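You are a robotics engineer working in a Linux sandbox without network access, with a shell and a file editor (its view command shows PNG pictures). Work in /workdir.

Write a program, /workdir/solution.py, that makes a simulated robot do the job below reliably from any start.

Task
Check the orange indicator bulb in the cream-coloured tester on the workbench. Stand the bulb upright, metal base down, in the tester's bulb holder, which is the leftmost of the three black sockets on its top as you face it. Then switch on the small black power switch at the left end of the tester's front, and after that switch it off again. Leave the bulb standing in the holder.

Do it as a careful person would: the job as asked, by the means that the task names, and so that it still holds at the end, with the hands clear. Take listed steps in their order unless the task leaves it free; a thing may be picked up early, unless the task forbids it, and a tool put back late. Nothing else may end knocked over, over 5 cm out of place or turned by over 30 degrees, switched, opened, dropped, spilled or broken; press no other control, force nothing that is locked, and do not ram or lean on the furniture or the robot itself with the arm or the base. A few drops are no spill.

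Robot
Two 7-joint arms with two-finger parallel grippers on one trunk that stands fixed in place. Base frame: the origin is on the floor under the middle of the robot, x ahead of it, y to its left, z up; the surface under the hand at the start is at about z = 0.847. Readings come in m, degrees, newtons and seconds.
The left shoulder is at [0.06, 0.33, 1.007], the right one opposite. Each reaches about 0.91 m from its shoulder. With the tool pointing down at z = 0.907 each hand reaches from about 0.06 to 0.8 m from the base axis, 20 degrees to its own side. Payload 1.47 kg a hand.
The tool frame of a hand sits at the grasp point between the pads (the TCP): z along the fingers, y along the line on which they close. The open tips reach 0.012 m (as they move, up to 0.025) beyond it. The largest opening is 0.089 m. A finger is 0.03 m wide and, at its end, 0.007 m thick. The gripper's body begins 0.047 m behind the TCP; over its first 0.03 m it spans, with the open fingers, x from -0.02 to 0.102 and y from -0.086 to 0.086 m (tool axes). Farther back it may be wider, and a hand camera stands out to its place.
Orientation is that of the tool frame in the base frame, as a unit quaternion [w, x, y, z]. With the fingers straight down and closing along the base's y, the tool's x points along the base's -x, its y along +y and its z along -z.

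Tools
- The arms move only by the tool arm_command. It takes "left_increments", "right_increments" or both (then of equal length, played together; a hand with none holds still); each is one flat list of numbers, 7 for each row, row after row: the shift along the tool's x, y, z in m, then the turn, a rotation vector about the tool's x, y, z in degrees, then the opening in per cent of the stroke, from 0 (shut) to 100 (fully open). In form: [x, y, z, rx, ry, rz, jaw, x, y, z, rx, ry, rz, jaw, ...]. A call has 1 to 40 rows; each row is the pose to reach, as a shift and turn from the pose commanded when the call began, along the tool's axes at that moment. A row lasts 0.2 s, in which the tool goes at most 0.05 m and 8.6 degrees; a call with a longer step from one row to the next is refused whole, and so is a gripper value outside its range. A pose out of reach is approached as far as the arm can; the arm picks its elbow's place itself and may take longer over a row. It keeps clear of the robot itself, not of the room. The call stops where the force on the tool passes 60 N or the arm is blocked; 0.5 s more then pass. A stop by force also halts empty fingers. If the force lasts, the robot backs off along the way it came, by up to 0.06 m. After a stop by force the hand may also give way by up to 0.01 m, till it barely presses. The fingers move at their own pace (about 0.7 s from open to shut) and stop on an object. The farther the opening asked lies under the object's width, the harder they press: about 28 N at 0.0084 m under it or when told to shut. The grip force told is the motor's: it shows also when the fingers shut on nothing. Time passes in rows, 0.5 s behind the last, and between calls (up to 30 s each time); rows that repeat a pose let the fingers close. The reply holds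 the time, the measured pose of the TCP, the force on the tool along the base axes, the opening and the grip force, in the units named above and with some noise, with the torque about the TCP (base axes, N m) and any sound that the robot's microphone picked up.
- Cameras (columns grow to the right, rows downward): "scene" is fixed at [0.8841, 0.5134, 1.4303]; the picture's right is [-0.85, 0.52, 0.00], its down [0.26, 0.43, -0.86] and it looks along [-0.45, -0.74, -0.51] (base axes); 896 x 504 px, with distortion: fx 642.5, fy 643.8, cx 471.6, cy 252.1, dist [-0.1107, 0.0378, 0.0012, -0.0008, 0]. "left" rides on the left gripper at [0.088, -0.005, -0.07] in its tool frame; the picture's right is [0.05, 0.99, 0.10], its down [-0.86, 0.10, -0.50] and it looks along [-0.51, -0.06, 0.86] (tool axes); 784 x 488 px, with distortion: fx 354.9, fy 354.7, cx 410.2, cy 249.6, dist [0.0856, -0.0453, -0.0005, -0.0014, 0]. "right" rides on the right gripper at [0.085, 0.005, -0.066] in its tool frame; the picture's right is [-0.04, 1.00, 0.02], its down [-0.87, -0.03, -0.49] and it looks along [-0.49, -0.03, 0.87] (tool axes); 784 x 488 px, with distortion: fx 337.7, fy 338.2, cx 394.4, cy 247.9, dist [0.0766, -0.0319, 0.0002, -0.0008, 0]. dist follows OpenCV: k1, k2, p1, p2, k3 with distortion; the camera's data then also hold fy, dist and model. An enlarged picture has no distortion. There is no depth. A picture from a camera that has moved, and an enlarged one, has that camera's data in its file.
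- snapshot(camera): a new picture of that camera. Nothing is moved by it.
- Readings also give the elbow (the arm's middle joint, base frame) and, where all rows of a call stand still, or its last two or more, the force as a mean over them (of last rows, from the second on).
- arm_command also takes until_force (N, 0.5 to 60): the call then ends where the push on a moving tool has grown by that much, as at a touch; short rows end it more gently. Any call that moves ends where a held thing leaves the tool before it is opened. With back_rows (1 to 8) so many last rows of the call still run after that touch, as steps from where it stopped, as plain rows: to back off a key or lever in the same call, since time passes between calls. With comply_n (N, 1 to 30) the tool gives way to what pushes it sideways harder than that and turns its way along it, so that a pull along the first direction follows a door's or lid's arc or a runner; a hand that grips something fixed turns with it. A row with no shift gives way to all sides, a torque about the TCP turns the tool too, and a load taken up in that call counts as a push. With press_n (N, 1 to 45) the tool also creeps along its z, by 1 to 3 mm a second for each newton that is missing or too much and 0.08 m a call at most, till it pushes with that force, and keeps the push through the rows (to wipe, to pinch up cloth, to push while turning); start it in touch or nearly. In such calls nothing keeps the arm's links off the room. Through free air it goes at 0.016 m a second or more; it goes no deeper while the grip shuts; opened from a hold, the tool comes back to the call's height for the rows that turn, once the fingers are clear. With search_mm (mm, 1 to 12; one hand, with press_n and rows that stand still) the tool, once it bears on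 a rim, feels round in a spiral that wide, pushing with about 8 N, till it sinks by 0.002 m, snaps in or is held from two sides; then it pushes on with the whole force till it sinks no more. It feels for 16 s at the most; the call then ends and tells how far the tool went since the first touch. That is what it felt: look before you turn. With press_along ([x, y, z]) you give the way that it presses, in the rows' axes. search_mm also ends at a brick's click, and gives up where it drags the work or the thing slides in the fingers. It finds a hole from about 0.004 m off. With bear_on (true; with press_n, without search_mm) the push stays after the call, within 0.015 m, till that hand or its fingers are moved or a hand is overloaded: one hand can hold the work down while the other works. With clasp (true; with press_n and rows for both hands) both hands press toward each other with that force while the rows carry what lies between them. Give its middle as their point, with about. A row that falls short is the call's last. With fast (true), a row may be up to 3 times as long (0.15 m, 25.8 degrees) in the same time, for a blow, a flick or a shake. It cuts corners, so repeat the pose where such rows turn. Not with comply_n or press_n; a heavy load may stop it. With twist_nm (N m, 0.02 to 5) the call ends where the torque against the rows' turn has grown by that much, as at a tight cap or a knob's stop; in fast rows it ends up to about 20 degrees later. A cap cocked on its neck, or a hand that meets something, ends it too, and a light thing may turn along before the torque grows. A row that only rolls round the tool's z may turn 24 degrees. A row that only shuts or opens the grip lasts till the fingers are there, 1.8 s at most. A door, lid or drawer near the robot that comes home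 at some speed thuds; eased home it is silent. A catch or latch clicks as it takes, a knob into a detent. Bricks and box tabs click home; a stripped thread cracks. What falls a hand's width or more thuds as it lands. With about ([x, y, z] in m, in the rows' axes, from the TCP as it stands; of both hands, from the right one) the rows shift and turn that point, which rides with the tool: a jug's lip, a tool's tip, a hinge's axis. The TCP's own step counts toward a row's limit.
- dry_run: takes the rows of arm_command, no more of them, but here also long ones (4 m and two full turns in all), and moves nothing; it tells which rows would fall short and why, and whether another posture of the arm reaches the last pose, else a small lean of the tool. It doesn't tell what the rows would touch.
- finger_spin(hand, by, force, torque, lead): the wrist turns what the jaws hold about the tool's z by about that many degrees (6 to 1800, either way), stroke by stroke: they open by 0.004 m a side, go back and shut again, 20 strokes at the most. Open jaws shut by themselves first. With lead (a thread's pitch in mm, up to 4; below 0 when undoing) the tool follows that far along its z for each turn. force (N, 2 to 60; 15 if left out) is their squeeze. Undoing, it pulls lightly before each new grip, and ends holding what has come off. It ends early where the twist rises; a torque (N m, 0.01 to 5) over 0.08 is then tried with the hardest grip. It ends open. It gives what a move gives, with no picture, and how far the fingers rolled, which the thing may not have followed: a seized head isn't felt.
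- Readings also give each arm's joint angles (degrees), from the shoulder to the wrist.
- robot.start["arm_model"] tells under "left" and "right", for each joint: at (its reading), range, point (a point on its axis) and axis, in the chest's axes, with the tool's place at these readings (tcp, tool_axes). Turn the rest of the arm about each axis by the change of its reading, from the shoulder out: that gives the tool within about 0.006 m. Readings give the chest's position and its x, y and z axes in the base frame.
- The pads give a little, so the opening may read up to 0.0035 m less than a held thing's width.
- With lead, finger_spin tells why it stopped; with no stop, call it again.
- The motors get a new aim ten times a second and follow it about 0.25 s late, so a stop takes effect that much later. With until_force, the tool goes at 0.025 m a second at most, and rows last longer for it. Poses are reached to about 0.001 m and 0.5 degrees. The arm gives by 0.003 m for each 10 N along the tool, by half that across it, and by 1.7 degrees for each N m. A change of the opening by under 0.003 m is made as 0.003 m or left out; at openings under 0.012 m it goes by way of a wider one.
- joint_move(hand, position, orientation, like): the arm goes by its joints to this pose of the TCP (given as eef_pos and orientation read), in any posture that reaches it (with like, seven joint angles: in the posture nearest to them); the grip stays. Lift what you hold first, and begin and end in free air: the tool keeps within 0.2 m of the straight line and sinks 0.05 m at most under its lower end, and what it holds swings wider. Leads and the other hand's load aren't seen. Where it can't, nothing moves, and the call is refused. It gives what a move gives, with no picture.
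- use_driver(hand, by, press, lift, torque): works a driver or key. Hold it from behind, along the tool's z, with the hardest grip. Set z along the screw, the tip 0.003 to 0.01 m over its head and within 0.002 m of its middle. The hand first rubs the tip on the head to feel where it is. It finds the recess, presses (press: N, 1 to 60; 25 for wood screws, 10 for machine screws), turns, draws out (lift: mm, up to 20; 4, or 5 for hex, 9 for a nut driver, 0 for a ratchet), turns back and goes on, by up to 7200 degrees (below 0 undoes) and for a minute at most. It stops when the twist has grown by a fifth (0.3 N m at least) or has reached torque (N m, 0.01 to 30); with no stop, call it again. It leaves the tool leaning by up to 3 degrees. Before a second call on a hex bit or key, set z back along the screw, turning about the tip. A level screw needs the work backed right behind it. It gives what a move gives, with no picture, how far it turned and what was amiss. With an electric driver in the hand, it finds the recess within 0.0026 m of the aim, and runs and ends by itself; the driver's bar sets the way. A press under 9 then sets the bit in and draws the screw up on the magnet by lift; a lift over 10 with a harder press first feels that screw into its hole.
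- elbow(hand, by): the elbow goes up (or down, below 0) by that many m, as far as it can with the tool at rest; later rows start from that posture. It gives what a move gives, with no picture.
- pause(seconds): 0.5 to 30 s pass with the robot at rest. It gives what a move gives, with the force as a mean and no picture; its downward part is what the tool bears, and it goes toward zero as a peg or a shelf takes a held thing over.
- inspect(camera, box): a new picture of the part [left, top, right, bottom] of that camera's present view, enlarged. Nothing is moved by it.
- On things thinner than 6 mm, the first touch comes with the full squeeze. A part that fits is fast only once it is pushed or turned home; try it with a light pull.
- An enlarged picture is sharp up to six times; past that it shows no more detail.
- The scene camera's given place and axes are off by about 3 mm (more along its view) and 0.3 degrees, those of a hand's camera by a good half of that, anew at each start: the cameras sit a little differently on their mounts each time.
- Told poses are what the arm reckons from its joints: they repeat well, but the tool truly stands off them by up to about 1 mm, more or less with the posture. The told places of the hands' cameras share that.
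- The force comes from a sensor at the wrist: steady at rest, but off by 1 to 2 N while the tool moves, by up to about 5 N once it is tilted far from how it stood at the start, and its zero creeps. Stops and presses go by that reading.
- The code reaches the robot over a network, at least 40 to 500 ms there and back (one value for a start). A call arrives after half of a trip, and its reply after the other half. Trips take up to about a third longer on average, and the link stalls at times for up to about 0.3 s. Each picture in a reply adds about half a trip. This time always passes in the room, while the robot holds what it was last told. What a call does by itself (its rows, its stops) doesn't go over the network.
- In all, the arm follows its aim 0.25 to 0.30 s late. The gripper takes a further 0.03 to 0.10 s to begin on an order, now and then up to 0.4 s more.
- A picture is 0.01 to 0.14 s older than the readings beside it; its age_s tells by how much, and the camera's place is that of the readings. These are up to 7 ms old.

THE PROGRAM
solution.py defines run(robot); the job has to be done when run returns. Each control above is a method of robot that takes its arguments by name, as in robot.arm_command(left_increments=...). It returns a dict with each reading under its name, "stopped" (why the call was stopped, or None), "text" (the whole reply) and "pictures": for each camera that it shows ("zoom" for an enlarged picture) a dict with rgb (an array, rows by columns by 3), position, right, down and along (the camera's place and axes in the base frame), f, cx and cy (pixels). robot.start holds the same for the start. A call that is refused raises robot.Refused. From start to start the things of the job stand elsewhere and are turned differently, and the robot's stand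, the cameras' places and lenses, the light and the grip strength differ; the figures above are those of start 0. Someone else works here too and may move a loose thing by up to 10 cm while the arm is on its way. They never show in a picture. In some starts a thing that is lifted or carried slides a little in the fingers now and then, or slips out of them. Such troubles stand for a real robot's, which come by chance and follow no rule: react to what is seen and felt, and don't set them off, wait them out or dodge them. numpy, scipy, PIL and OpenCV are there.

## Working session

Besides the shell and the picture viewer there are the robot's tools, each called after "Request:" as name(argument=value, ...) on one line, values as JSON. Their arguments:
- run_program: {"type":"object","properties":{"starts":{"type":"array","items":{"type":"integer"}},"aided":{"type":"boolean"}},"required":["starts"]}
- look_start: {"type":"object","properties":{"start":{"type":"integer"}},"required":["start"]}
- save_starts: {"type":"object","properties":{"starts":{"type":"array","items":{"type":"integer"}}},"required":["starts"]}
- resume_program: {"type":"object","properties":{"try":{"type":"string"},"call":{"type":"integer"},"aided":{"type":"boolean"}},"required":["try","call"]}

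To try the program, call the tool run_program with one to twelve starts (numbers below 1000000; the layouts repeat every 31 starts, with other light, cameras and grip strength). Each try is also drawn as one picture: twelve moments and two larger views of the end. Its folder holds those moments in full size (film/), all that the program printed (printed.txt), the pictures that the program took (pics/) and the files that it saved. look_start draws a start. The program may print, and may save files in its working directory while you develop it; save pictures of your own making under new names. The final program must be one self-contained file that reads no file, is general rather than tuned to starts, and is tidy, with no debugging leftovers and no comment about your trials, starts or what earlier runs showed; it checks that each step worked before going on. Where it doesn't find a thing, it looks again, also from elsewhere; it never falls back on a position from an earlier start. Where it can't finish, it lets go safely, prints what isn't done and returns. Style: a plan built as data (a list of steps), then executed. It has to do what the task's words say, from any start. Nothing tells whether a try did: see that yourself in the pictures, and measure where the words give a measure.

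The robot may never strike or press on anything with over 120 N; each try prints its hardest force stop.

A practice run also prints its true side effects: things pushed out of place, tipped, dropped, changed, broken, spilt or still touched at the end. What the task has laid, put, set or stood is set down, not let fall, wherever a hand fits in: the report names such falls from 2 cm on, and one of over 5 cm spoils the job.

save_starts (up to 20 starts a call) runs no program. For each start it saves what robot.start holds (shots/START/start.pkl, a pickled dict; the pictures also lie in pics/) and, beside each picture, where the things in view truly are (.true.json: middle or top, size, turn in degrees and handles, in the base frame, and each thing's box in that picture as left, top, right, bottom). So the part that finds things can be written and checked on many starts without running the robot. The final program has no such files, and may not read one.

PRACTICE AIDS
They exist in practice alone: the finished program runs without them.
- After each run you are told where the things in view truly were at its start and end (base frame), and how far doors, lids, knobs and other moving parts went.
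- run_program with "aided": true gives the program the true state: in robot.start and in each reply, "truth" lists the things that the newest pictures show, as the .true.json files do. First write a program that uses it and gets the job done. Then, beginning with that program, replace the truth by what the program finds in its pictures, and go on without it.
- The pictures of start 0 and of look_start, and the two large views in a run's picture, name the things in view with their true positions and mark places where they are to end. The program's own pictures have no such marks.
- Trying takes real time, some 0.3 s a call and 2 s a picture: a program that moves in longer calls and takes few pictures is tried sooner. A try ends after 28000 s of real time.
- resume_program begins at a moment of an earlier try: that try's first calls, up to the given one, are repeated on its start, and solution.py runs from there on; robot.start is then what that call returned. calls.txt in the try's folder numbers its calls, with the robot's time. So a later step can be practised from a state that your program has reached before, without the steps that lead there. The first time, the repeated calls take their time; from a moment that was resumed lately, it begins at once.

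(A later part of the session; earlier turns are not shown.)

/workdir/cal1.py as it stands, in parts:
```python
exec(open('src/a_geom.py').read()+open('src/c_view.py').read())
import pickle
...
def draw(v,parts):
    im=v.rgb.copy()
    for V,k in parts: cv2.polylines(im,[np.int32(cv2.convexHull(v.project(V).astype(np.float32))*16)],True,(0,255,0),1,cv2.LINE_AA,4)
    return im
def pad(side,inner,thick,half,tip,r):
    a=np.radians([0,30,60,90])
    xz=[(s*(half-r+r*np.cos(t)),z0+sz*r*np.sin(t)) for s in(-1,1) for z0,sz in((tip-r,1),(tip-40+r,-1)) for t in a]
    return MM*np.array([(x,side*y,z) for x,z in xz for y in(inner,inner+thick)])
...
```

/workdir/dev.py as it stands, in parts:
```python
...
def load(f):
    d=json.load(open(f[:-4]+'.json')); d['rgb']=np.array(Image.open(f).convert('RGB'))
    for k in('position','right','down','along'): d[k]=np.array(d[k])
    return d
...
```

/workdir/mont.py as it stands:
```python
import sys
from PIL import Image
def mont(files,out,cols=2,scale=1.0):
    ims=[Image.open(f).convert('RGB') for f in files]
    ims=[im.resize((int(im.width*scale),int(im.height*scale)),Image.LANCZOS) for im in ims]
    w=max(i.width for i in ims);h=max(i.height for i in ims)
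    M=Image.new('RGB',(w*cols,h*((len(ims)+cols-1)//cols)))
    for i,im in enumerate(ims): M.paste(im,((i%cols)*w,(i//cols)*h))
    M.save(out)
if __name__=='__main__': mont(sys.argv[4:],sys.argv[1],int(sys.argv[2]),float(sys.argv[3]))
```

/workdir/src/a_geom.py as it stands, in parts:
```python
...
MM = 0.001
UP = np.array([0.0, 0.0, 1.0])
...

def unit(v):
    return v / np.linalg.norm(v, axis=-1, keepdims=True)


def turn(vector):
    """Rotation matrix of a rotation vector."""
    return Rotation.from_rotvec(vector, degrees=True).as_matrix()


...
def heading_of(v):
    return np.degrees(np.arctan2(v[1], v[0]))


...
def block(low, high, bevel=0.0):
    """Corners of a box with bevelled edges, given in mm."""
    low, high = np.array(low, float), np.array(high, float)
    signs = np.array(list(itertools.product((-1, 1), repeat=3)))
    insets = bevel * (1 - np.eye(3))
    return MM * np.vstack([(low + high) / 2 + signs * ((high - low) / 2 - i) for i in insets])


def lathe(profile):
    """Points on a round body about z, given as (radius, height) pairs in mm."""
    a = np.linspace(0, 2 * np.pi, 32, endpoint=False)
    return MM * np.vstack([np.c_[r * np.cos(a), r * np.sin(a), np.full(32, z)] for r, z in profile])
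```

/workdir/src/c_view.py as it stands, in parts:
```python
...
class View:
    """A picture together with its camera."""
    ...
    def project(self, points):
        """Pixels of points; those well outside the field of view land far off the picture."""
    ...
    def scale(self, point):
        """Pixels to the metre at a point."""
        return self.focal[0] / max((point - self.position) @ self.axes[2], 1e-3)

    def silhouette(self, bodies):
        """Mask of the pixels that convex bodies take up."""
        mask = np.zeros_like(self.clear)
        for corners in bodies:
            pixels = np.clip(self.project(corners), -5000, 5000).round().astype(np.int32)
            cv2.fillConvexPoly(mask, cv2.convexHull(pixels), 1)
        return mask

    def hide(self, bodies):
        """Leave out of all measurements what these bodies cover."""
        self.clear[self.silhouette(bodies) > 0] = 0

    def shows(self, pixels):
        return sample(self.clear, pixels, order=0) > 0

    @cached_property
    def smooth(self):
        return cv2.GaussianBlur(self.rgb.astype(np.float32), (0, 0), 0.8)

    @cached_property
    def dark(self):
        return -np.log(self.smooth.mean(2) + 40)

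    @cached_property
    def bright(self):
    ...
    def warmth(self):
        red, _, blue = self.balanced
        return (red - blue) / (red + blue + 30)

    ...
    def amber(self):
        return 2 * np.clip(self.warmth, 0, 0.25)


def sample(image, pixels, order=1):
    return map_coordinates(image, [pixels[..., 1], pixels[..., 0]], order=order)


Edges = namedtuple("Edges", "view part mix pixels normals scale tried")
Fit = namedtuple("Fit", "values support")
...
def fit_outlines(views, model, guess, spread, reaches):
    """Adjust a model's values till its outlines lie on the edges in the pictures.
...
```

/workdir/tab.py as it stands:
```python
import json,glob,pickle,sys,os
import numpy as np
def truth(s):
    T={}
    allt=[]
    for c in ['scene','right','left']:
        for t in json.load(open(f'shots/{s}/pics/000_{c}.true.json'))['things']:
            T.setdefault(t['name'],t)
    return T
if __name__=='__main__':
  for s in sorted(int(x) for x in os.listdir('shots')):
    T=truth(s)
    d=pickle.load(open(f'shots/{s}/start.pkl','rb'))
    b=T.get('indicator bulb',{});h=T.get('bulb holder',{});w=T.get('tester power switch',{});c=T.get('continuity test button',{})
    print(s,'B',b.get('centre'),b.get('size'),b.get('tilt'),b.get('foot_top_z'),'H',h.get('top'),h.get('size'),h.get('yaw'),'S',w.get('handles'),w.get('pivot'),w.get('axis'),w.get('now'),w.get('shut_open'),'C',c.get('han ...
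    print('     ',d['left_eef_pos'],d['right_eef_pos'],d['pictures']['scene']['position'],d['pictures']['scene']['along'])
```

View /workdir/start0/pics/000_scene.png

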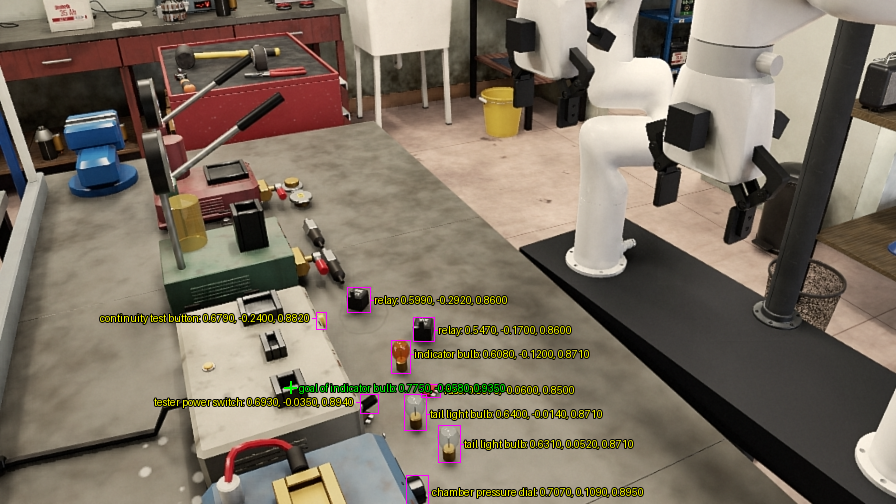

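```bash
cd /workdir && python mont.py pics/a.png 4 0.5 $(for s in $(seq 0 15); do echo shots/$s/pics/000_scene.png; done) && python mont.py pics/b.png 4 0.55 $(for s in 0 1 2 3 4 5 6 7; do echo shots/$s/pics/000_left.png shots/$s/pics/000_right.png; done) && python -c "
from tab import *
for s in range(16):
    T=truth(s);d=pickle.load(open(f'shots/{s}/start.pkl','rb'))
    b=T.get('indicator bulb',{});h=T.get('bulb holder',{})
    print(s,b.get('centre'),b.get('size'),h.get('top'),h.get('yaw'),np.round(d['pictures']['scene']['position'],2),np.round(d['left_eef_pos'],2),np.round(d['right_eef_pos'],2))
"
```

```text
0 [0.608, -0.12, 0.871] [0.026, 0.026, 0.048] [0.775, -0.058, 0.935] -95.0 [0.88 0.51 1.43] [0.37 0.13 1.14] [ 0.36 -0.15  1.17]
1 [0.507, -0.121, 0.866] [0.026, 0.026, 0.048] [0.745, 0.084, 0.93] -94.0 [0.73 0.4  1.66] [0.35 0.17 1.22] [ 0.38 -0.11  1.12]
2 [0.684, 0.027, 0.872] [0.026, 0.026, 0.048] [0.789, 0.125, 0.936] -88.0 [ 0.76 -0.5   1.5 ] [0.34 0.19 1.21] [ 0.39 -0.06  1.22]
3 [0.472, -0.206, 0.871] [0.026, 0.026, 0.048] [0.741, -0.104, 0.935] -87.0 [0.9  0.52 1.9 ] [0.38 0.09 1.15] [ 0.34 -0.2   1.14]
4 [0.343, -0.376, 0.879] [0.026, 0.026, 0.048] [0.694, -0.086, 0.943] -92.0 [ 0.78 -0.68  1.58] [0.39 0.01 1.18] [ 0.28 -0.27  1.21]
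5 [0.338, -0.332, 0.871] [0.026, 0.026, 0.048] [0.712, -0.174, 0.936] -97.0 [ 0.62 -0.78  1.55] [ 0.39 -0.02  1.13] [ 0.31 -0.24  1.17]
6 [0.288, -0.115, 0.874] [0.026, 0.026, 0.048] [0.714, 0.074, 0.938] -91.0 [ 0.75 -0.51  1.58] [0.35 0.18 1.21] [ 0.37 -0.13  1.14]
7 [0.408, -0.184, 0.864] [0.026, 0.026, 0.048] [0.789, 0.138, 0.928] -86.0 [ 0.76 -0.47  1.69] [0.36 0.17 1.2 ] [ 0.37 -0.13  1.17]
8 [0.615, -0.021, 0.865] [0.026, 0.026, 0.048] [0.762, 0.05, 0.929] -83.0 [ 0.98 -0.26  1.54] [0.34 0.19 1.2 ] [ 0.38 -0.1   1.14]
9 [0.272, -0.261, 0.869] [0.026, 0.026, 0.048] [0.736, -0.054, 0.933] -92.0 [ 0.94 -0.02  1.68] [0.38 0.1  1.14] [ 0.33 -0.22  1.22]
10 [0.422, -0.151, 0.874] [0.026, 0.026, 0.048] [0.826, 0.096, 0.938] -93.0 [0.7  0.62 1.56] [0.36 0.15 1.23] [ 0.38 -0.09  1.18]
11 [0.527, -0.22, 0.869] [0.026, 0.026, 0.048] [0.727, 0.005, 0.933] -89.0 [ 0.89 -0.92  1.59] [0.37 0.12 1.19] [ 0.34 -0.19  1.19]
12 [0.428, -0.146, 0.865] [0.026, 0.026, 0.048] [0.717, 0.033, 0.929] -86.0 [0.77 0.42 1.62] [0.35 0.17 1.12] [ 0.37 -0.13  1.18]
13 [0.4, -0.094, 0.877] [0.026, 0.026, 0.048] [0.746, 0.002, 0.941] -87.0 [ 0.62 -0.51  1.65] [0.36 0.14 1.18] [ 0.36 -0.16  1.16]
14 [0.471, -0.153, 0.866] [0.026, 0.026, 0.048] [0.729, 0.001, 0.93] -85.0 [1.02 0.5  1.88] [0.36 0.16 1.18] [ 0.35 -0.17  1.22]
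15 [0.502, 0.0, 0.883] [0.026, 0.026, 0.048] [0.794, 0.019, 0.947] -95.0 [ 0.72 -0.62  1.47] [0.36 0.15 1.19] [ 0.38 -0.1   1.2 ]
```

View /workdir/pics/a.png

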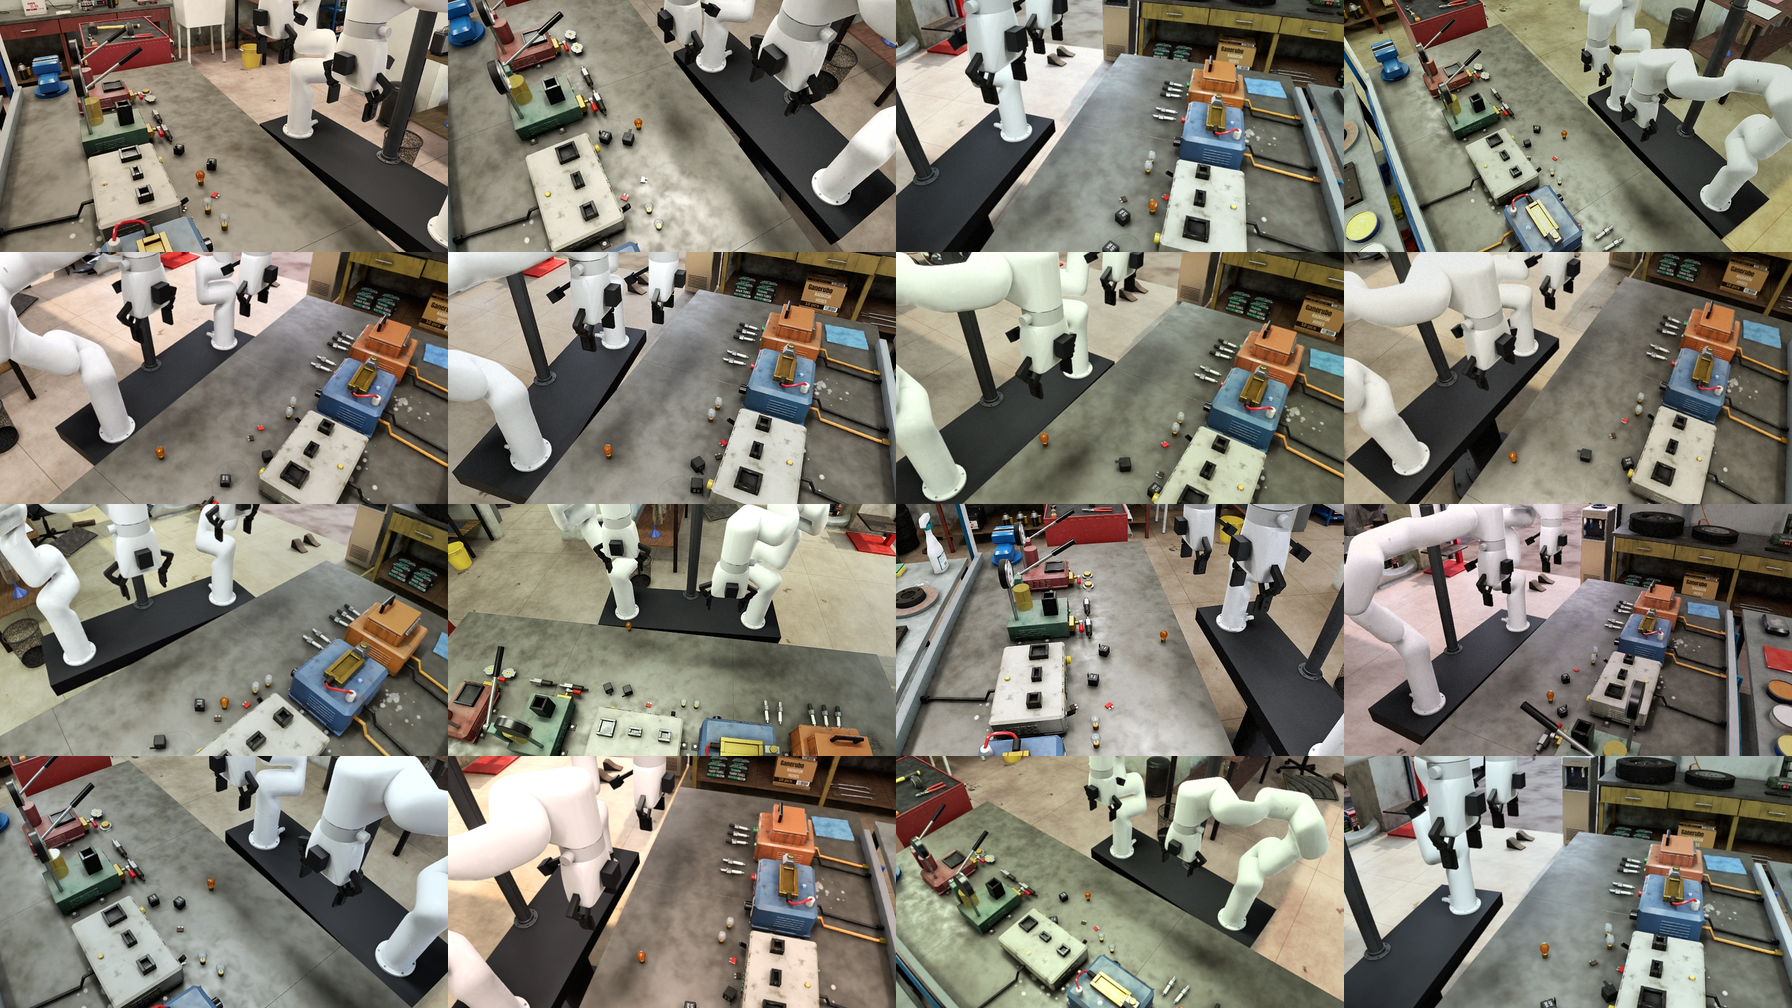

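View /workdir/pics/b.png

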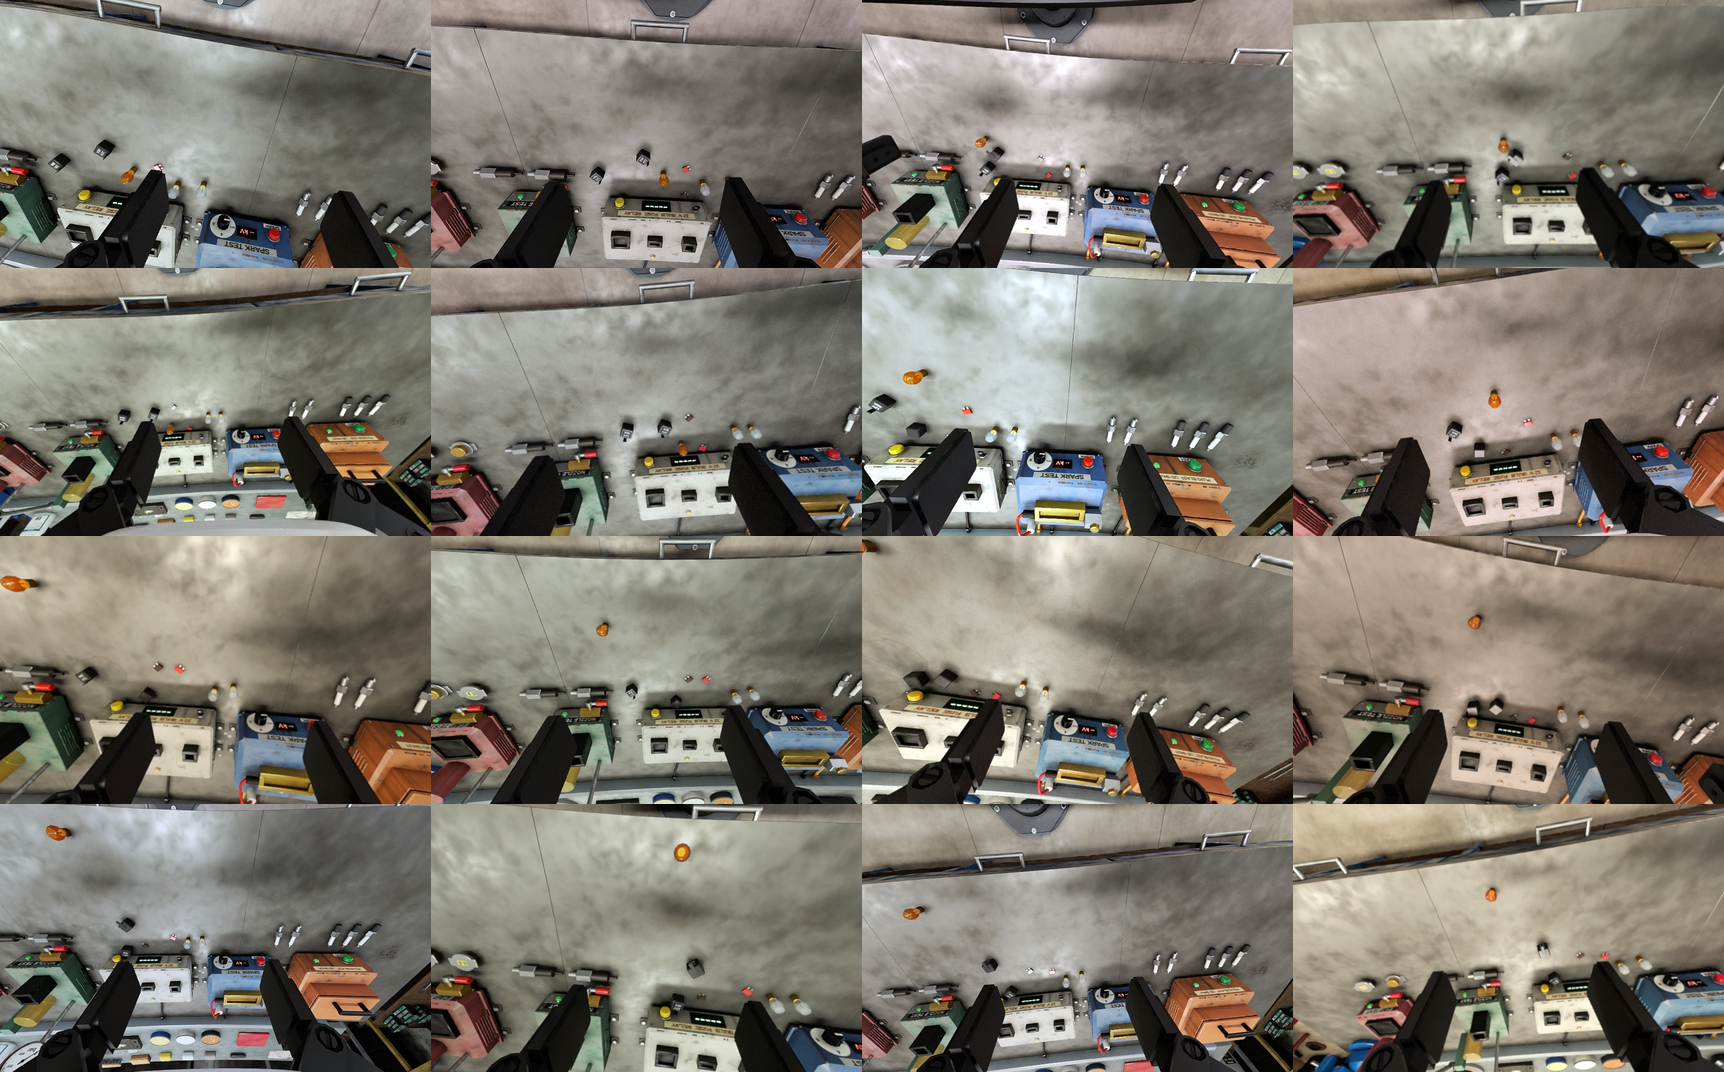

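```bash
cd /workdir && time python cal1.py; python - <<'E'
import pickle,numpy as np
d=pickle.load(open('shots/0/start.pkl','rb'))
print(d.keys()); print(d['arm_model']['left']['range'],d['arm_model']['right']['range'])
print(np.round(d['arm_model']['left']['point'],3),np.round(d['arm_model']['left']['axis'],3),d['arm_model']['left']['at'])
E
```

```text
1 left [-3.05 -1.74  0.34] [-3.54 -2.03  1.6 ] [ 0.49  0.29 -1.25] [1.   0.93 0.94] [0.82 0.97]
2 left [-1.19  1.54  3.58] [-3.61  1.14  5.83] [ 2.43  0.4  -2.26] [0.98 0.99 0.94] [0.81 0.86]
3 right [ 1.65  1.99 -4.69] [ 0.54  1.36 -2.29] [ 1.11  0.63 -2.39] [0.99 0.98 0.96] [0.92 0.83]
4 right [1.19 3.36 3.57] [-0.71  2.01  5.  ] [ 1.9   1.35 -1.43] [0.98 0.97 0.71] [1.   0.76]
5 right [ 1.87  1.54 -1.95] [-0.52  1.57 -0.04] [ 2.38 -0.03 -1.91] [0.98 0.99 0.71] [0.76 1.  ]
6 left [-0.7  -0.46  2.21] [ 1.25 -2.37 -0.14] [-1.95  1.91  2.34] [1.   0.98 0.94] [0.48 0.73]
7 left [ 2.48  1.96 -1.74] [1.84 0.66 0.27] [ 0.64  1.3  -2.01] [0.99 0.99 0.94] [0.79 0.65]
8 left [-1.89 -1.58  5.62] [-4.44 -0.96  7.13] [ 2.55 -0.62 -1.51] [0.99 0.95 0.96] [0.84 0.95]
9 left [-0.12  0.51  1.28] [-2.    1.06  2.21] [ 1.88 -0.54 -0.93] [0.97 0.88 0.94] [0.98 0.68]
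10 left [ 0.07  1.48 -1.47] [-2.06  0.66  0.07] [ 2.13  0.82 -1.54] [1.   0.98 0.94] [0.69 1.  ]
11 left [ 0.21 -0.97  1.42] [-1.79 -0.86  4.16] [ 2.   -0.11 -2.74] [1.   0.96 0.93] [0.93 0.83]
12 left [-1.89  1.04  0.88] [-4.39 -0.08  3.09] [ 2.49  1.12 -2.21] [0.99 0.87 0.96] [0.85 0.91]
[  17.39   -6.59  -89.72   12.83   19.83    8.58 -181.95   27.07   -4.01] [0.04 0.54 0.25 0.1  0.41 5.62 0.34 0.31 3.74]
[ 1.5   0.54 -1.49] [1.24 0.76 1.26]
dict_keys(['stopped', 'text', 't', 'left_eef_pos', 'left_orientation', 'left_wrist_force', 'left_moment', 'left_gripper_width', 'left_grasp_force', 'left_joint angles', 'left_elbow', 'right_eef_pos', 'right_orientation', 'right_wrist_force', 'right_moment', 'right_gripper_width', 'right_grasp_force', 'right_joint angles', 'right_elbow', 'chest position', 'chest axes', 'pictures', 'arm_model'])
[[-175.0, 175.0], [-116.0, 118.0], [-175.0, 175.0], [-3.0, 181.0], [-175.0, 175.0], [-95.0, 178.0], [-175.0, 175.0]] [[-175.0, 175.0], [-116.0, 118.0], [-175.0, 175.0], [-3.0, 181.0], [-175.0, 175.0], [-95.0, 178.0], [-175.0, 175.0]]
[[0.06  0.33  0.   ]
 [0.06  0.33  0.   ]
 [0.002 0.42  0.273]
 [0.042 0.39  0.291]
 [0.31  0.181 0.376]
 [0.31  0.181 0.376]
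 [0.369 0.132 0.279]] [[ 0.     0.    -1.   ]
 [ 0.843  0.538  0.   ]
 [ 0.196 -0.308 -0.931]
 [ 0.635  0.764 -0.119]
 [-0.771  0.637 -0.024]
 [ 0.637  0.771  0.001]
 [-0.001 -0.001  1.   ]] [57.46, -21.41, -18.96, 108.96, -6.87, 91.37, -140.47]
real	0m4.988s
user	0m5.031s
sys	0m0.099s
```

```bash
cd /workdir && cat > cal2.py <<'E'
exec(open('cal1.py').read().split("if __name__")[0])
D={1:[-3.05,-1.74,.34],2:[-1.19,1.54,3.58],3:[1.65,1.99,-4.69],4:[1.19,3.36,3.57],5:[1.87,1.54,-1.95],6:[-.7,-.46,2.21],7:[2.48,1.96,-1.74],8:[-1.89,-1.58,5.62],9:[-.12,.51,1.28],10:[.07,1.48,-1.47],11:[.21,-.97,1.42],12:[-1.89,1.04,.88]}
A=[];ims=[]
for s in D:
    T,rec=pickle.load(open(f'runs/007_start{s}/rec.pkl','rb'))
    V=lambda r:View(list(r[4]['pictures'].values())[0])
    p,R=rec[1][2]
    def fm(x): return [(p+(pad(sd,*x[:4],4)-(np.array(D[s])+[0,x[4],0])*MM)@R.T,'dark') for sd in(-1,1)]
    g=fit_outlines([V(rec[1])],fm,[44.35,6.3,16,12,0],[1,1,1,1,1],(4,2,1))
    print(s,g.values,g.support);A.append(g.values)
    ims.append(cv2.resize(draw(V(rec[1]),fm(g.values)),None,fx=.6,fy=.6,interpolation=cv2.INTER_AREA))
print(np.median(A,0))
Image.fromarray(np.vstack([np.hstack(ims[i:i+3]) for i in(0,3)])).save('pics/a.png')
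E
python cal2.py
```

```text
1 [44.63  6.17 15.87 11.34 -0.31] [0.74 0.97]
2 [45.6   6.2  16.24 12.03 -0.47] [0.8  0.83]
3 [44.44  7.76 15.19 10.31 -0.61] [0.87 0.77]
4 [45.37  6.18 16.17 12.24 -1.19] [1.   0.74]
5 [45.5   6.15 16.19 12.26 -0.09] [0.74 0.93]
6 [45.75  6.32 16.28 12.57  0.3 ] [0.86 0.72]
7 [44.64  6.07 16.   10.79 -1.26] [0.74 0.65]
8 [45.7   6.22 16.22 12.85  0.49] [0.8  0.98]
9 [45.26  6.18 16.1  12.85  0.6 ] [0.9  0.65]
10 [45.37  6.29 16.11 12.52 -0.9 ] [0.72 0.91]
11 [45.32  6.1  16.1  11.07  0.21] [0.98 0.81]
12 [45.77  6.32 16.19 12.35 -0.96] [0.92 0.86]
[45.37  6.19 16.14 12.25 -0.39]
```

View /workdir/pics/a.png

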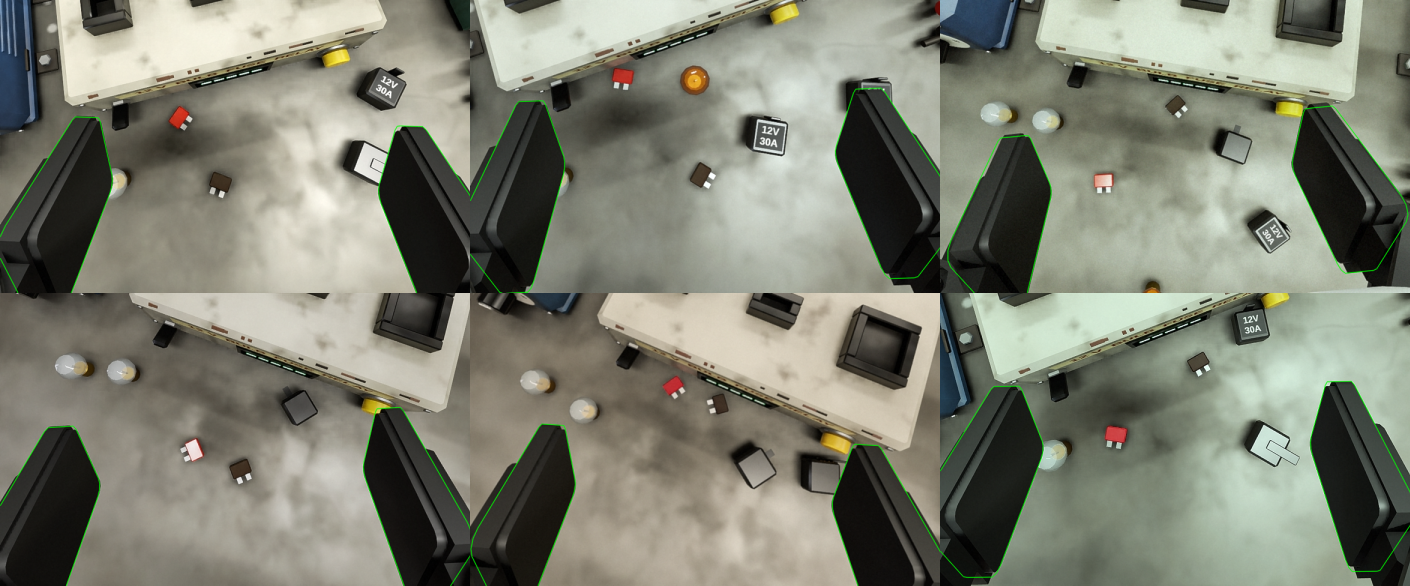

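```bash
cd /workdir && python - <<'E'
s=open('src/a_geom.py').read()
s=s.replace('''def unit(v):''','''class Pose(namedtuple("Pose", "position axes")):
    """A frame in the base frame; its axes are the columns of a rotation matrix."""

    def place(self, points):
        """Base coordinates of points given in this frame."""
        return self.position + np.asarray(points) @ self.axes.T

    def local(self, points):
        """This frame's coordinates of points given in the base frame."""
        return (points - self.position) @ self.axes

    def shifted(self, shift):
        return Pose(self.position + shift, self.axes)


def aimed(point, target, axes):
    """The pose with these axes that has one of its own points at a target."""
    return Pose(target - axes @ point, axes)


def mm(*values):
    return MM * np.array(values, float)


def unit(v):''',1)
open('src/a_geom.py','w').write(s)
E
cat > src/b_shapes.py <<'E'
# ---------------------------------------------------------------- shapes

BENCH_GUESS = 0.847  # where the search for the bench's height begins

# The tester: origin on the floor of the bulb holder, x to its back, y to its left.
CASE = block((-70, -230, -88), (110, 50, -7))
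HOLDER = block((-17.4, -17.4, -8), (17.4, 17.4, 14), 1)
SOCKETS = [HOLDER,
           block((-12.8, -109.8, -8), (12.8, -70.2, 8), 1),
           block((-25.3, -205.3, -8), (25.3, -154.7, 7), 1)]
PIVOT = mm(-70, 15, -48)
LEVER = block((-28, -7, -4), (0, 7, 4), 1.5)  # level, from the pivot
LEVER_OFF, LEVER_ON = 25.0, -25.0  # its angles over the level

# The bulb: origin in the middle of the glass at its widest, z from the base to the crown.
GLASS = lathe([(6.5, -15), (12.8, 0), (9, 11), (0, 14)])
BASE = lathe([(7.4, -34), (7.4, -16)])
BASE_TOP = lathe([(6.5, -16)])  # shines through the glass
FOOT = mm(0, 0, -34)


def finger_reach(opening):
    """How far the fingertips lie beyond the TCP; they swing on links as they open."""
    return np.sqrt((55 * MM) ** 2 - (opening / 2 - 9 * MM) ** 2) - 30 * MM


def fingers(opening, margin=0.0):
    """The two pads and the plates behind them in the tool frame, grown by a margin in mm."""
    inner, tip = opening / 2 / MM + 1, finger_reach(opening) / MM
    arc = np.radians(np.arange(0, 360, 30))
    rounding = (4 + margin) * np.c_[np.cos(arc), 0 * arc, np.sin(arc)]
    core = itertools.product((-12.1, 12.1), (inner - margin, inner + 6.2 + margin),
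                             (tip - 36, tip - 4))
    pad = MM * np.vstack([corner + rounding for corner in core])
    plate = block((-8.5 - margin, inner + 6, tip - 50),
                  (8.5 + margin, inner + 12 + margin, tip - 4 + margin), 2)
    return [part * [1, side, 1] for part in (pad, plate) for side in (1, -1)]


E
cat > src/d_find.py <<'E'
# ---------------------------------------------------------------- finding things

def spot_tester(views):
    """Rough pose of the tester: a pale top with three dark sockets in a row."""
    cell = 5 * MM
    ground = np.moveaxis(np.mgrid[0.2:1.2:cell, -0.8:0.8:cell, 0:1][..., 0], 0, 2)
    patch = np.moveaxis(np.mgrid[-50:51, -50:51, 0:1][..., 0], 0, 2) * cell

    def covered(body, yaw, margin):
        spots = (patch @ turn(yaw * UP))[..., :2]
        return np.all((spots > body.min(0)[:2] - margin) & (spots < body.max(0)[:2] + margin), 2)

    def total(image, kernel):
        return cv2.filter2D(np.float32(image), -1, np.float32(kernel),
                            borderType=cv2.BORDER_CONSTANT)

    def likeness(dark, seen, top, sockets):
        area, inside = total(seen, top) + 1, total(seen, sockets) + 0.1
        mean, share = total(dark, top) / area, inside / area
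        variance = total(dark * dark, top) / area - mean ** 2 + 0.02
        agreement = total(dark, sockets) / area - mean * share
        return agreement / np.sqrt(variance * share * (1 - share)) * inside / sockets.sum()

    found = []
    for height in BENCH_GUESS - CASE[:, 2].min() + mm(-24, -12, 0, 12, 24):
        maps = []
        for view in views:
            pixels = view.project(ground + height * UP)
            seen = view.shows(pixels)
            maps.append(((sample(view.dark, pixels) - view.dark.mean()) * seen, seen))
        for yaw in range(-36, 37, 6):
            sockets = sum(covered(socket, yaw, 2 * MM) for socket in SOCKETS)
            score = sum(likeness(*pair, covered(CASE, yaw, -10 * MM), sockets) for pair in maps)
            best = np.unravel_index(score.argmax(), score.shape)
            found.append((score[best], Pose(ground[best] + height * UP, turn(yaw * UP))))
    score, pose = max(found, key=lambda pair: pair[0])
    DEBUG.append(found)
    return pose if score > 0.4 else None


E
cat > lib.py <<'E'
import glob,pickle,time
from PIL import Image
DEBUG=[]
for f in sorted(glob.glob('src/*.py')): exec(compile(open(f).read(),f,'exec'))
from tab import truth
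np.set_printoptions(precision=2,suppress=True,linewidth=200)
def draw(v,parts,im=None):
    im=v.rgb.copy() if im is None else im
    for V,k in parts: cv2.polylines(im,[np.int32(cv2.convexHull(v.project(V).astype(np.float32))*16)],True,(0,255,0),1,cv2.LINE_AA,4)
    return im
def gray(a,lo,hi): return cv2.cvtColor(np.uint8(np.clip((a-lo)/(hi-lo),0,1)*255),cv2.COLOR_GRAY2RGB)
def sheet(ims,cols,scale=1,out='pics/a.png'):
    ims=[cv2.resize(i,None,fx=scale,fy=scale,interpolation=cv2.INTER_AREA) for i in ims]
    h=max(i.shape[0] for i in ims);w=max(i.shape[1] for i in ims)
    M=np.zeros((h*-(-len(ims)//cols),w*cols,3),np.uint8)
    for k,i in enumerate(ims): M[k//cols*h:k//cols*h+i.shape[0],k%cols*w:k%cols*w+i.shape[1]]=i
    Image.fromarray(M).save(out)
def things(r):
    t=r['truth'];return {x['name']:x for x in (t['things'] if isinstance(t,dict) else t)}
def start_views(s):
    d=pickle.load(open(f'shots/{s}/start.pkl','rb'));vs=[]
    for k,p in d['pictures'].items():
        v=View(p)
        if k!='scene':
            P=Pose(np.array(d[k+'_eef_pos']),Rotation.from_quat(d[k+'_orientation'],scalar_first=True).as_matrix())
            v.hide(P.place(f) for f in fingers(d[k+'_gripper_width'],3))
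        vs.append(v)
    return vs
E
cat > t1.py <<'E'
from lib import *
for s in range(16):
    T=truth(s);t=time.time();p=spot_tester(start_views(s));h=T['bulb holder']
    f=DEBUG[-1];far=[a for a,b in f if np.linalg.norm(b.position-h['top'])>0.07]
    print(s,(p.position-h['top'])/MM,round(heading_of(p.axes[:,0])-h['yaw']-90),'score %.2f far %.2f'%(max(a for a,b in f),max(far)),'%.1fs'%(time.time()-t))
E
python t1.py
```

```text
0 [  5.  -2. -12.] -1 score 1.43 far 1.01 2.8s
1 [ 5. -4. -7.] -2 score 1.62 far 1.01 2.9s
2 [ 6. -5. -1.] -2 score 1.70 far 1.01 2.8s
3 [  4.  -6. -12.] -3 score 1.48 far 0.99 2.8s
4 [6. 1. 4.] -4 score 1.47 far 1.06 2.8s
5 [-7. -1. -1.] 1 score 1.82 far 0.82 2.8s
6 [-9.  6. -3.] 1 score 1.29 far 0.89 2.8s
7 [ 1. -3. -5.] 2 score 1.82 far 1.22 2.8s
8 [ 3. -0. -6.] -1 score 1.22 far 0.87 2.7s
9 [  9.  -1. -10.] -4 score 1.24 far 0.87 2.7s
10 [ 4. -1. -3.] -3 score 1.69 far 1.21 2.7s
11 [-2. -5.  2.] -1 score 1.27 far 0.98 2.7s
12 [-2. -8. -6.] 2 score 1.54 far 0.99 2.6s
13 [-6. -2. -6.] 3 score 1.25 far 0.87 2.7s
14 [-4. -6. -7.] 1 score 1.53 far 0.98 2.7s
15 [ 1. -4.  0.] -1 score 1.57 far 0.97 2.7s
```

```bash
cd /workdir && cat > t2.py <<'E'
from lib import *
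ims=[]
for s in range(16):
    T=truth(s);out=[]
    for v in start_views(s):
        r,g,b=v.balanced
        hue=(g-b)/(r-b+1)
        P=np.array(T['indicator bulb']['centre'])+UP*0.01
        m=(v.silhouette([P+GLASS*0.85])>0)&(v.clear>0)
        if m.sum()>10: out.append('w %s h %s'%(np.percentile(v.warmth[m],[15,50,85]),np.percentile(hue[m],[15,50,85])))
        if s in(4,5): ims.append(gray(v.warmth*((hue>0.2)&(hue<0.68)),0,0.7))
    print(s,' | '.join(out))
sheet(ims,3,0.65)
E
python t2.py
```

```text
0 w [0.24 0.47 0.65] h [0.34 0.38 0.44] | w [0.3  0.58 0.65] h [0.42 0.49 0.53] | w [0.45 0.66 0.73] h [0.41 0.46 0.52]
1 w [0.45 0.64 0.74] h [0.44 0.48 0.51] | w [0.31 0.5  0.57] h [0.37 0.44 0.5 ] | w [0.25 0.47 0.66] h [0.46 0.5  0.54]
2 w [0.16 0.53 0.67] h [0.43 0.48 0.52] | w [0.31 0.55 0.61] h [0.34 0.4  0.45] | w [0.16 0.45 0.64] h [0.41 0.46 0.5 ]
3 w [0.33 0.57 0.76] h [0.45 0.48 0.52] | w [0.31 0.67 0.76] h [0.39 0.49 0.53] | w [0.2  0.66 0.84] h [0.43 0.49 0.57]
4 w [0.22 0.6  0.77] h [0.44 0.48 0.51] | w [0.38 0.59 0.67] h [0.42 0.49 0.54] | w [0.39 0.72 0.83] h [0.41 0.45 0.53]
5 w [0.41 0.57 0.62] h [0.35 0.41 0.46] | w [0.35 0.47 0.51] h [0.34 0.42 0.48]
6 w [0.33 0.56 0.66] h [0.36 0.41 0.48] | w [0.22 0.59 0.66] h [0.35 0.5  0.7 ] | w [0.48 0.64 0.7 ] h [0.33 0.41 0.46]
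7 w [0.36 0.55 0.63] h [0.42 0.46 0.48] | w [0.22 0.49 0.58] h [0.28 0.4  0.5 ] | w [0.4  0.54 0.63] h [0.4  0.45 0.51]
8 w [0.2  0.51 0.66] h [0.45 0.49 0.52] | w [0.35 0.54 0.61] h [0.44 0.49 0.52]
9 w [0.09 0.37 0.56] h [0.48 0.51 0.53] | w [0.33 0.58 0.68] h [0.44 0.55 0.73]
10 w [0.25 0.55 0.76] h [0.39 0.43 0.47] | w [0.45 0.68 0.75] h [0.46 0.52 0.59] | w [0.3  0.5  0.64] h [0.37 0.41 0.45]
11 w [0.15 0.57 0.69] h [0.41 0.45 0.48] | w [0.1  0.48 0.67] h [0.34 0.46 0.52] | w [0.33 0.56 0.79] h [0.4  0.44 0.49]
12 w [0.28 0.58 0.69] h [0.36 0.41 0.44] | w [0.17 0.58 0.73] h [0.38 0.5  0.58] | w [0.37 0.61 0.71] h [0.41 0.44 0.52]
13 w [0.12 0.46 0.6 ] h [0.34 0.42 0.44] | w [0.26 0.53 0.63] h [0.34 0.42 0.44] | w [0.35 0.64 0.74] h [0.36 0.44 0.49]
14 w [0.27 0.46 0.64] h [0.35 0.39 0.41] | w [0.26 0.52 0.64] h [0.4  0.45 0.5 ] | w [0.23 0.54 0.82] h [0.41 0.45 0.49]
15 w [0.14 0.57 0.69] h [0.35 0.45 0.49] | w [0.24 0.6  0.75] h [0.42 0.5  0.53] | w [0.37 0.56 0.67] h [0.39 0.46 0.51]/workdir/t2.py:7: RuntimeWarning: divide by zero encountered in divide
  hue=(g-b)/(r-b+1)
```

View /workdir/pics/a.png

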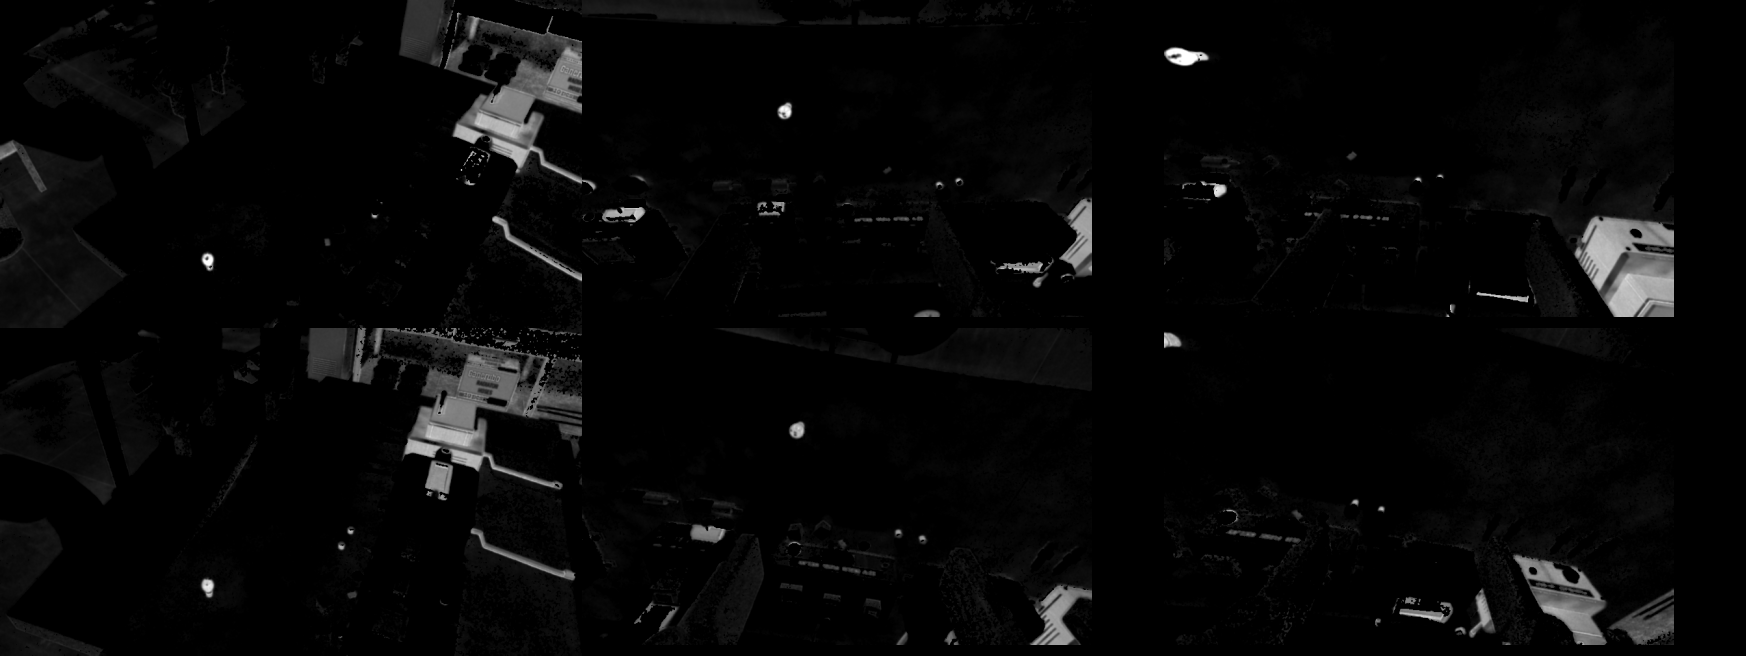

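```bash
cd /workdir && python - <<'E'
s=open('src/c_view.py').read()
s=s.replace('''        return 2 * np.clip(self.warmth, 0, 0.25)
''','''        return 2 * np.clip(self.warmth, 0, 0.25)

    @cached_property
    def orange(self):
        red, green, blue = self.balanced
        hue = (green - blue) / np.maximum(red - blue, 1)
        return np.clip((self.warmth - 0.2) / 0.3, 0, 1) * np.clip(3 - abs(hue - 0.43) / 0.08, 0, 1)
''',1)
open('src/c_view.py','w').write(s)
s=open('src/d_find.py').read()
s=s.replace('''def spot_tester(views):
    """Rough pose of the tester: a pale top with three dark sockets in a row."""
    cell = 5 * MM
    ground = np.moveaxis(np.mgrid[0.2:1.2:cell, -0.8:0.8:cell, 0:1][..., 0], 0, 2)
    patch = np.moveaxis(np.mgrid[-50:51, -50:51, 0:1][..., 0], 0, 2) * cell

''','''CELL = 5 * MM
GROUND = np.moveaxis(np.mgrid[0.05:1.15:CELL, -0.8:0.8:CELL, 0:1][..., 0], 0, 2)
PATCH = np.moveaxis(np.mgrid[-50:51, -50:51, 0:1][..., 0], 0, 2) * CELL


def total(image, kernel):
    """At each cell of a map, the sum of its neighbours weighted by a kernel."""
    return cv2.filter2D(np.float32(image), -1, np.float32(kernel), borderType=cv2.BORDER_CONSTANT)


def spot_tester(views):
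    """Rough pose of the tester: a pale top with three dark sockets in a row."""
''').replace('''    def total(image, kernel):
        return cv2.filter2D(np.float32(image), -1, np.float32(kernel),
                            borderType=cv2.BORDER_CONSTANT)

''','').replace('patch @','PATCH @').replace('ground[best]','GROUND[best]').replace('''        maps = []
        for view in views:
            pixels = view.project(ground + height * UP)
            seen = view.shows(pixels)
            maps.append(((sample(view.dark, pixels) - view.dark.mean()) * seen, seen))
''','''        maps = [view.read(view.dark - view.dark.mean(), GROUND + height * UP) for view in views]
''')
s+='''def spot_bulb(views, heights):
    """Rough middle of the bulb's glass: an orange spot of its size, at one of these heights."""
    radius = np.linalg.norm(PATCH, axis=2) / MM
    core, ring = radius < 11, (radius > 22) & (radius < 36)
    found = []
    for height in heights:
        maps = [view.read(view.orange, GROUND + height * UP) for view in views]
        score = sum(total(orange, core / core.sum() - 1.5 * ring / ring.sum()) - 0.15 * seen
                    for orange, seen in maps)
        best = np.unravel_index(score.argmax(), score.shape)
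        found.append((score[best], GROUND[best] + height * UP))
        DEBUG.append(score)
    score, point = max(found, key=lambda pair: pair[0])
    return point if score > 0.3 else None


'''
open('src/d_find.py','w').write(s)
s=open('src/c_view.py').read()
s=s.replace('''    @cached_property
    def smooth''','''    def read(self, channel, points):
        """A channel's values at points (0 where they are not seen), and which are seen."""
        pixels = self.project(points)
        seen = self.shows(pixels)
        return sample(channel, pixels) * seen, seen

    @cached_property
    def smooth''',1)
open('src/c_view.py','w').write(s)
E
cat > t2.py <<'E'
from lib import *
for s in range(16):
    T=truth(s);P=np.array(T['indicator bulb']['centre'])+UP*0.01;vs=start_views(s);o=[]
    for sub in (vs,vs[:1],vs[1:2],vs[2:]):
        DEBUG.clear();p=spot_bulb(sub,P[2]+mm(-21,0,60,88))
        far=np.linalg.norm((GROUND-P)[...,:2],axis=2)
        fm=np.max([d*(far>0.17) for d in DEBUG],0)
        o.append('%.2f/%.2f %4s'%(DEBUG[1][far<0.02].max(),fm.max(),None if p is None else round(np.linalg.norm(p-P)/MM)))
    print(s,' | '.join(o))
E
python t2.py
```

```text
0 2.00/0.35    3 | 0.67/0.28  107 | 0.79/0.35   27 | 0.77/0.41    3
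1 1.99/0.53    2 | 0.76/0.12   75 | 0.61/0.42   25 | 0.74/0.38   24
2 2.09/0.74    2 | 0.67/0.32   22 | 0.76/0.56   30 | 0.76/0.42    8
3 2.14/0.74    2 | 0.82/0.25    7 | 0.72/0.48   73 | 0.84/0.49   25
4 2.07/0.63    7 | 0.77/0.52   25 | 0.72/0.40   22 | 0.69/0.41   28
5 1.37/0.66    4 | 0.80/0.33    4 | 0.65/0.45   22 | 0.15/0.51  659
6 1.79/0.46    3 | 0.75/0.35   31 | 0.39/0.37    2 | 0.74/0.43   26
7 2.02/0.54    2 | 0.71/0.38   69 | 0.72/0.54    3 | 0.72/0.30   27
8 1.33/0.49    1 | 0.74/0.51   22 | 0.78/0.46   26 | 0.06/0.34  576
9 0.75/0.55   21 | 0.74/0.35   21 | 0.32/0.46  801 | 0.00/0.11 None
10 2.12/0.48    2 | 0.76/0.21   26 | 0.73/0.48   23 | 0.75/0.39    2
11 2.12/0.62    2 | 0.81/0.36    5 | 0.67/0.46   25 | 0.73/0.39   29
12 2.01/0.54    4 | 0.79/0.17   29 | 0.76/0.54    5 | 0.73/0.23   26
13 2.04/0.62    5 | 0.68/0.28   24 | 0.65/0.62   22 | 0.76/0.40   76
14 1.86/0.67    2 | 0.71/0.26   25 | 0.67/0.54    2 | 0.80/0.34   10
15 2.07/0.36    2 | 0.78/0.25   31 | 0.75/0.36    5 | 0.70/0.21    5
```

```bash
cd /workdir && cat > t3.py <<'E'
from lib import *
ims=[]
for s in (9,6,13,2,12):
    T=truth(s);P=np.array(T['indicator bulb']['centre'])+UP*0.01;vs=start_views(s)
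    for v in vs:
        DEBUG.clear();hs=P[2]+mm(-21,0,60,88);spot_bulb([v],hs)
        far=np.linalg.norm((GROUND-P)[...,:2],axis=2)
        D=np.array([d*(far>0.17) for d in DEBUG]);k=np.unravel_index(D.argmax(),D.shape)
        for Q in (P,GROUND[k[1:]]+hs[k[0]]*UP):
            u=v.project(Q);z=200/(0.1*v.scale(Q))
            ims.append(cv2.warpAffine(v.rgb,np.array([[z,0,100-z*u[0]],[0,z,100-z*u[1]]]),(200,200)))
sheet(ims,6)
E
python t3.py
```

```text
(no output)
```

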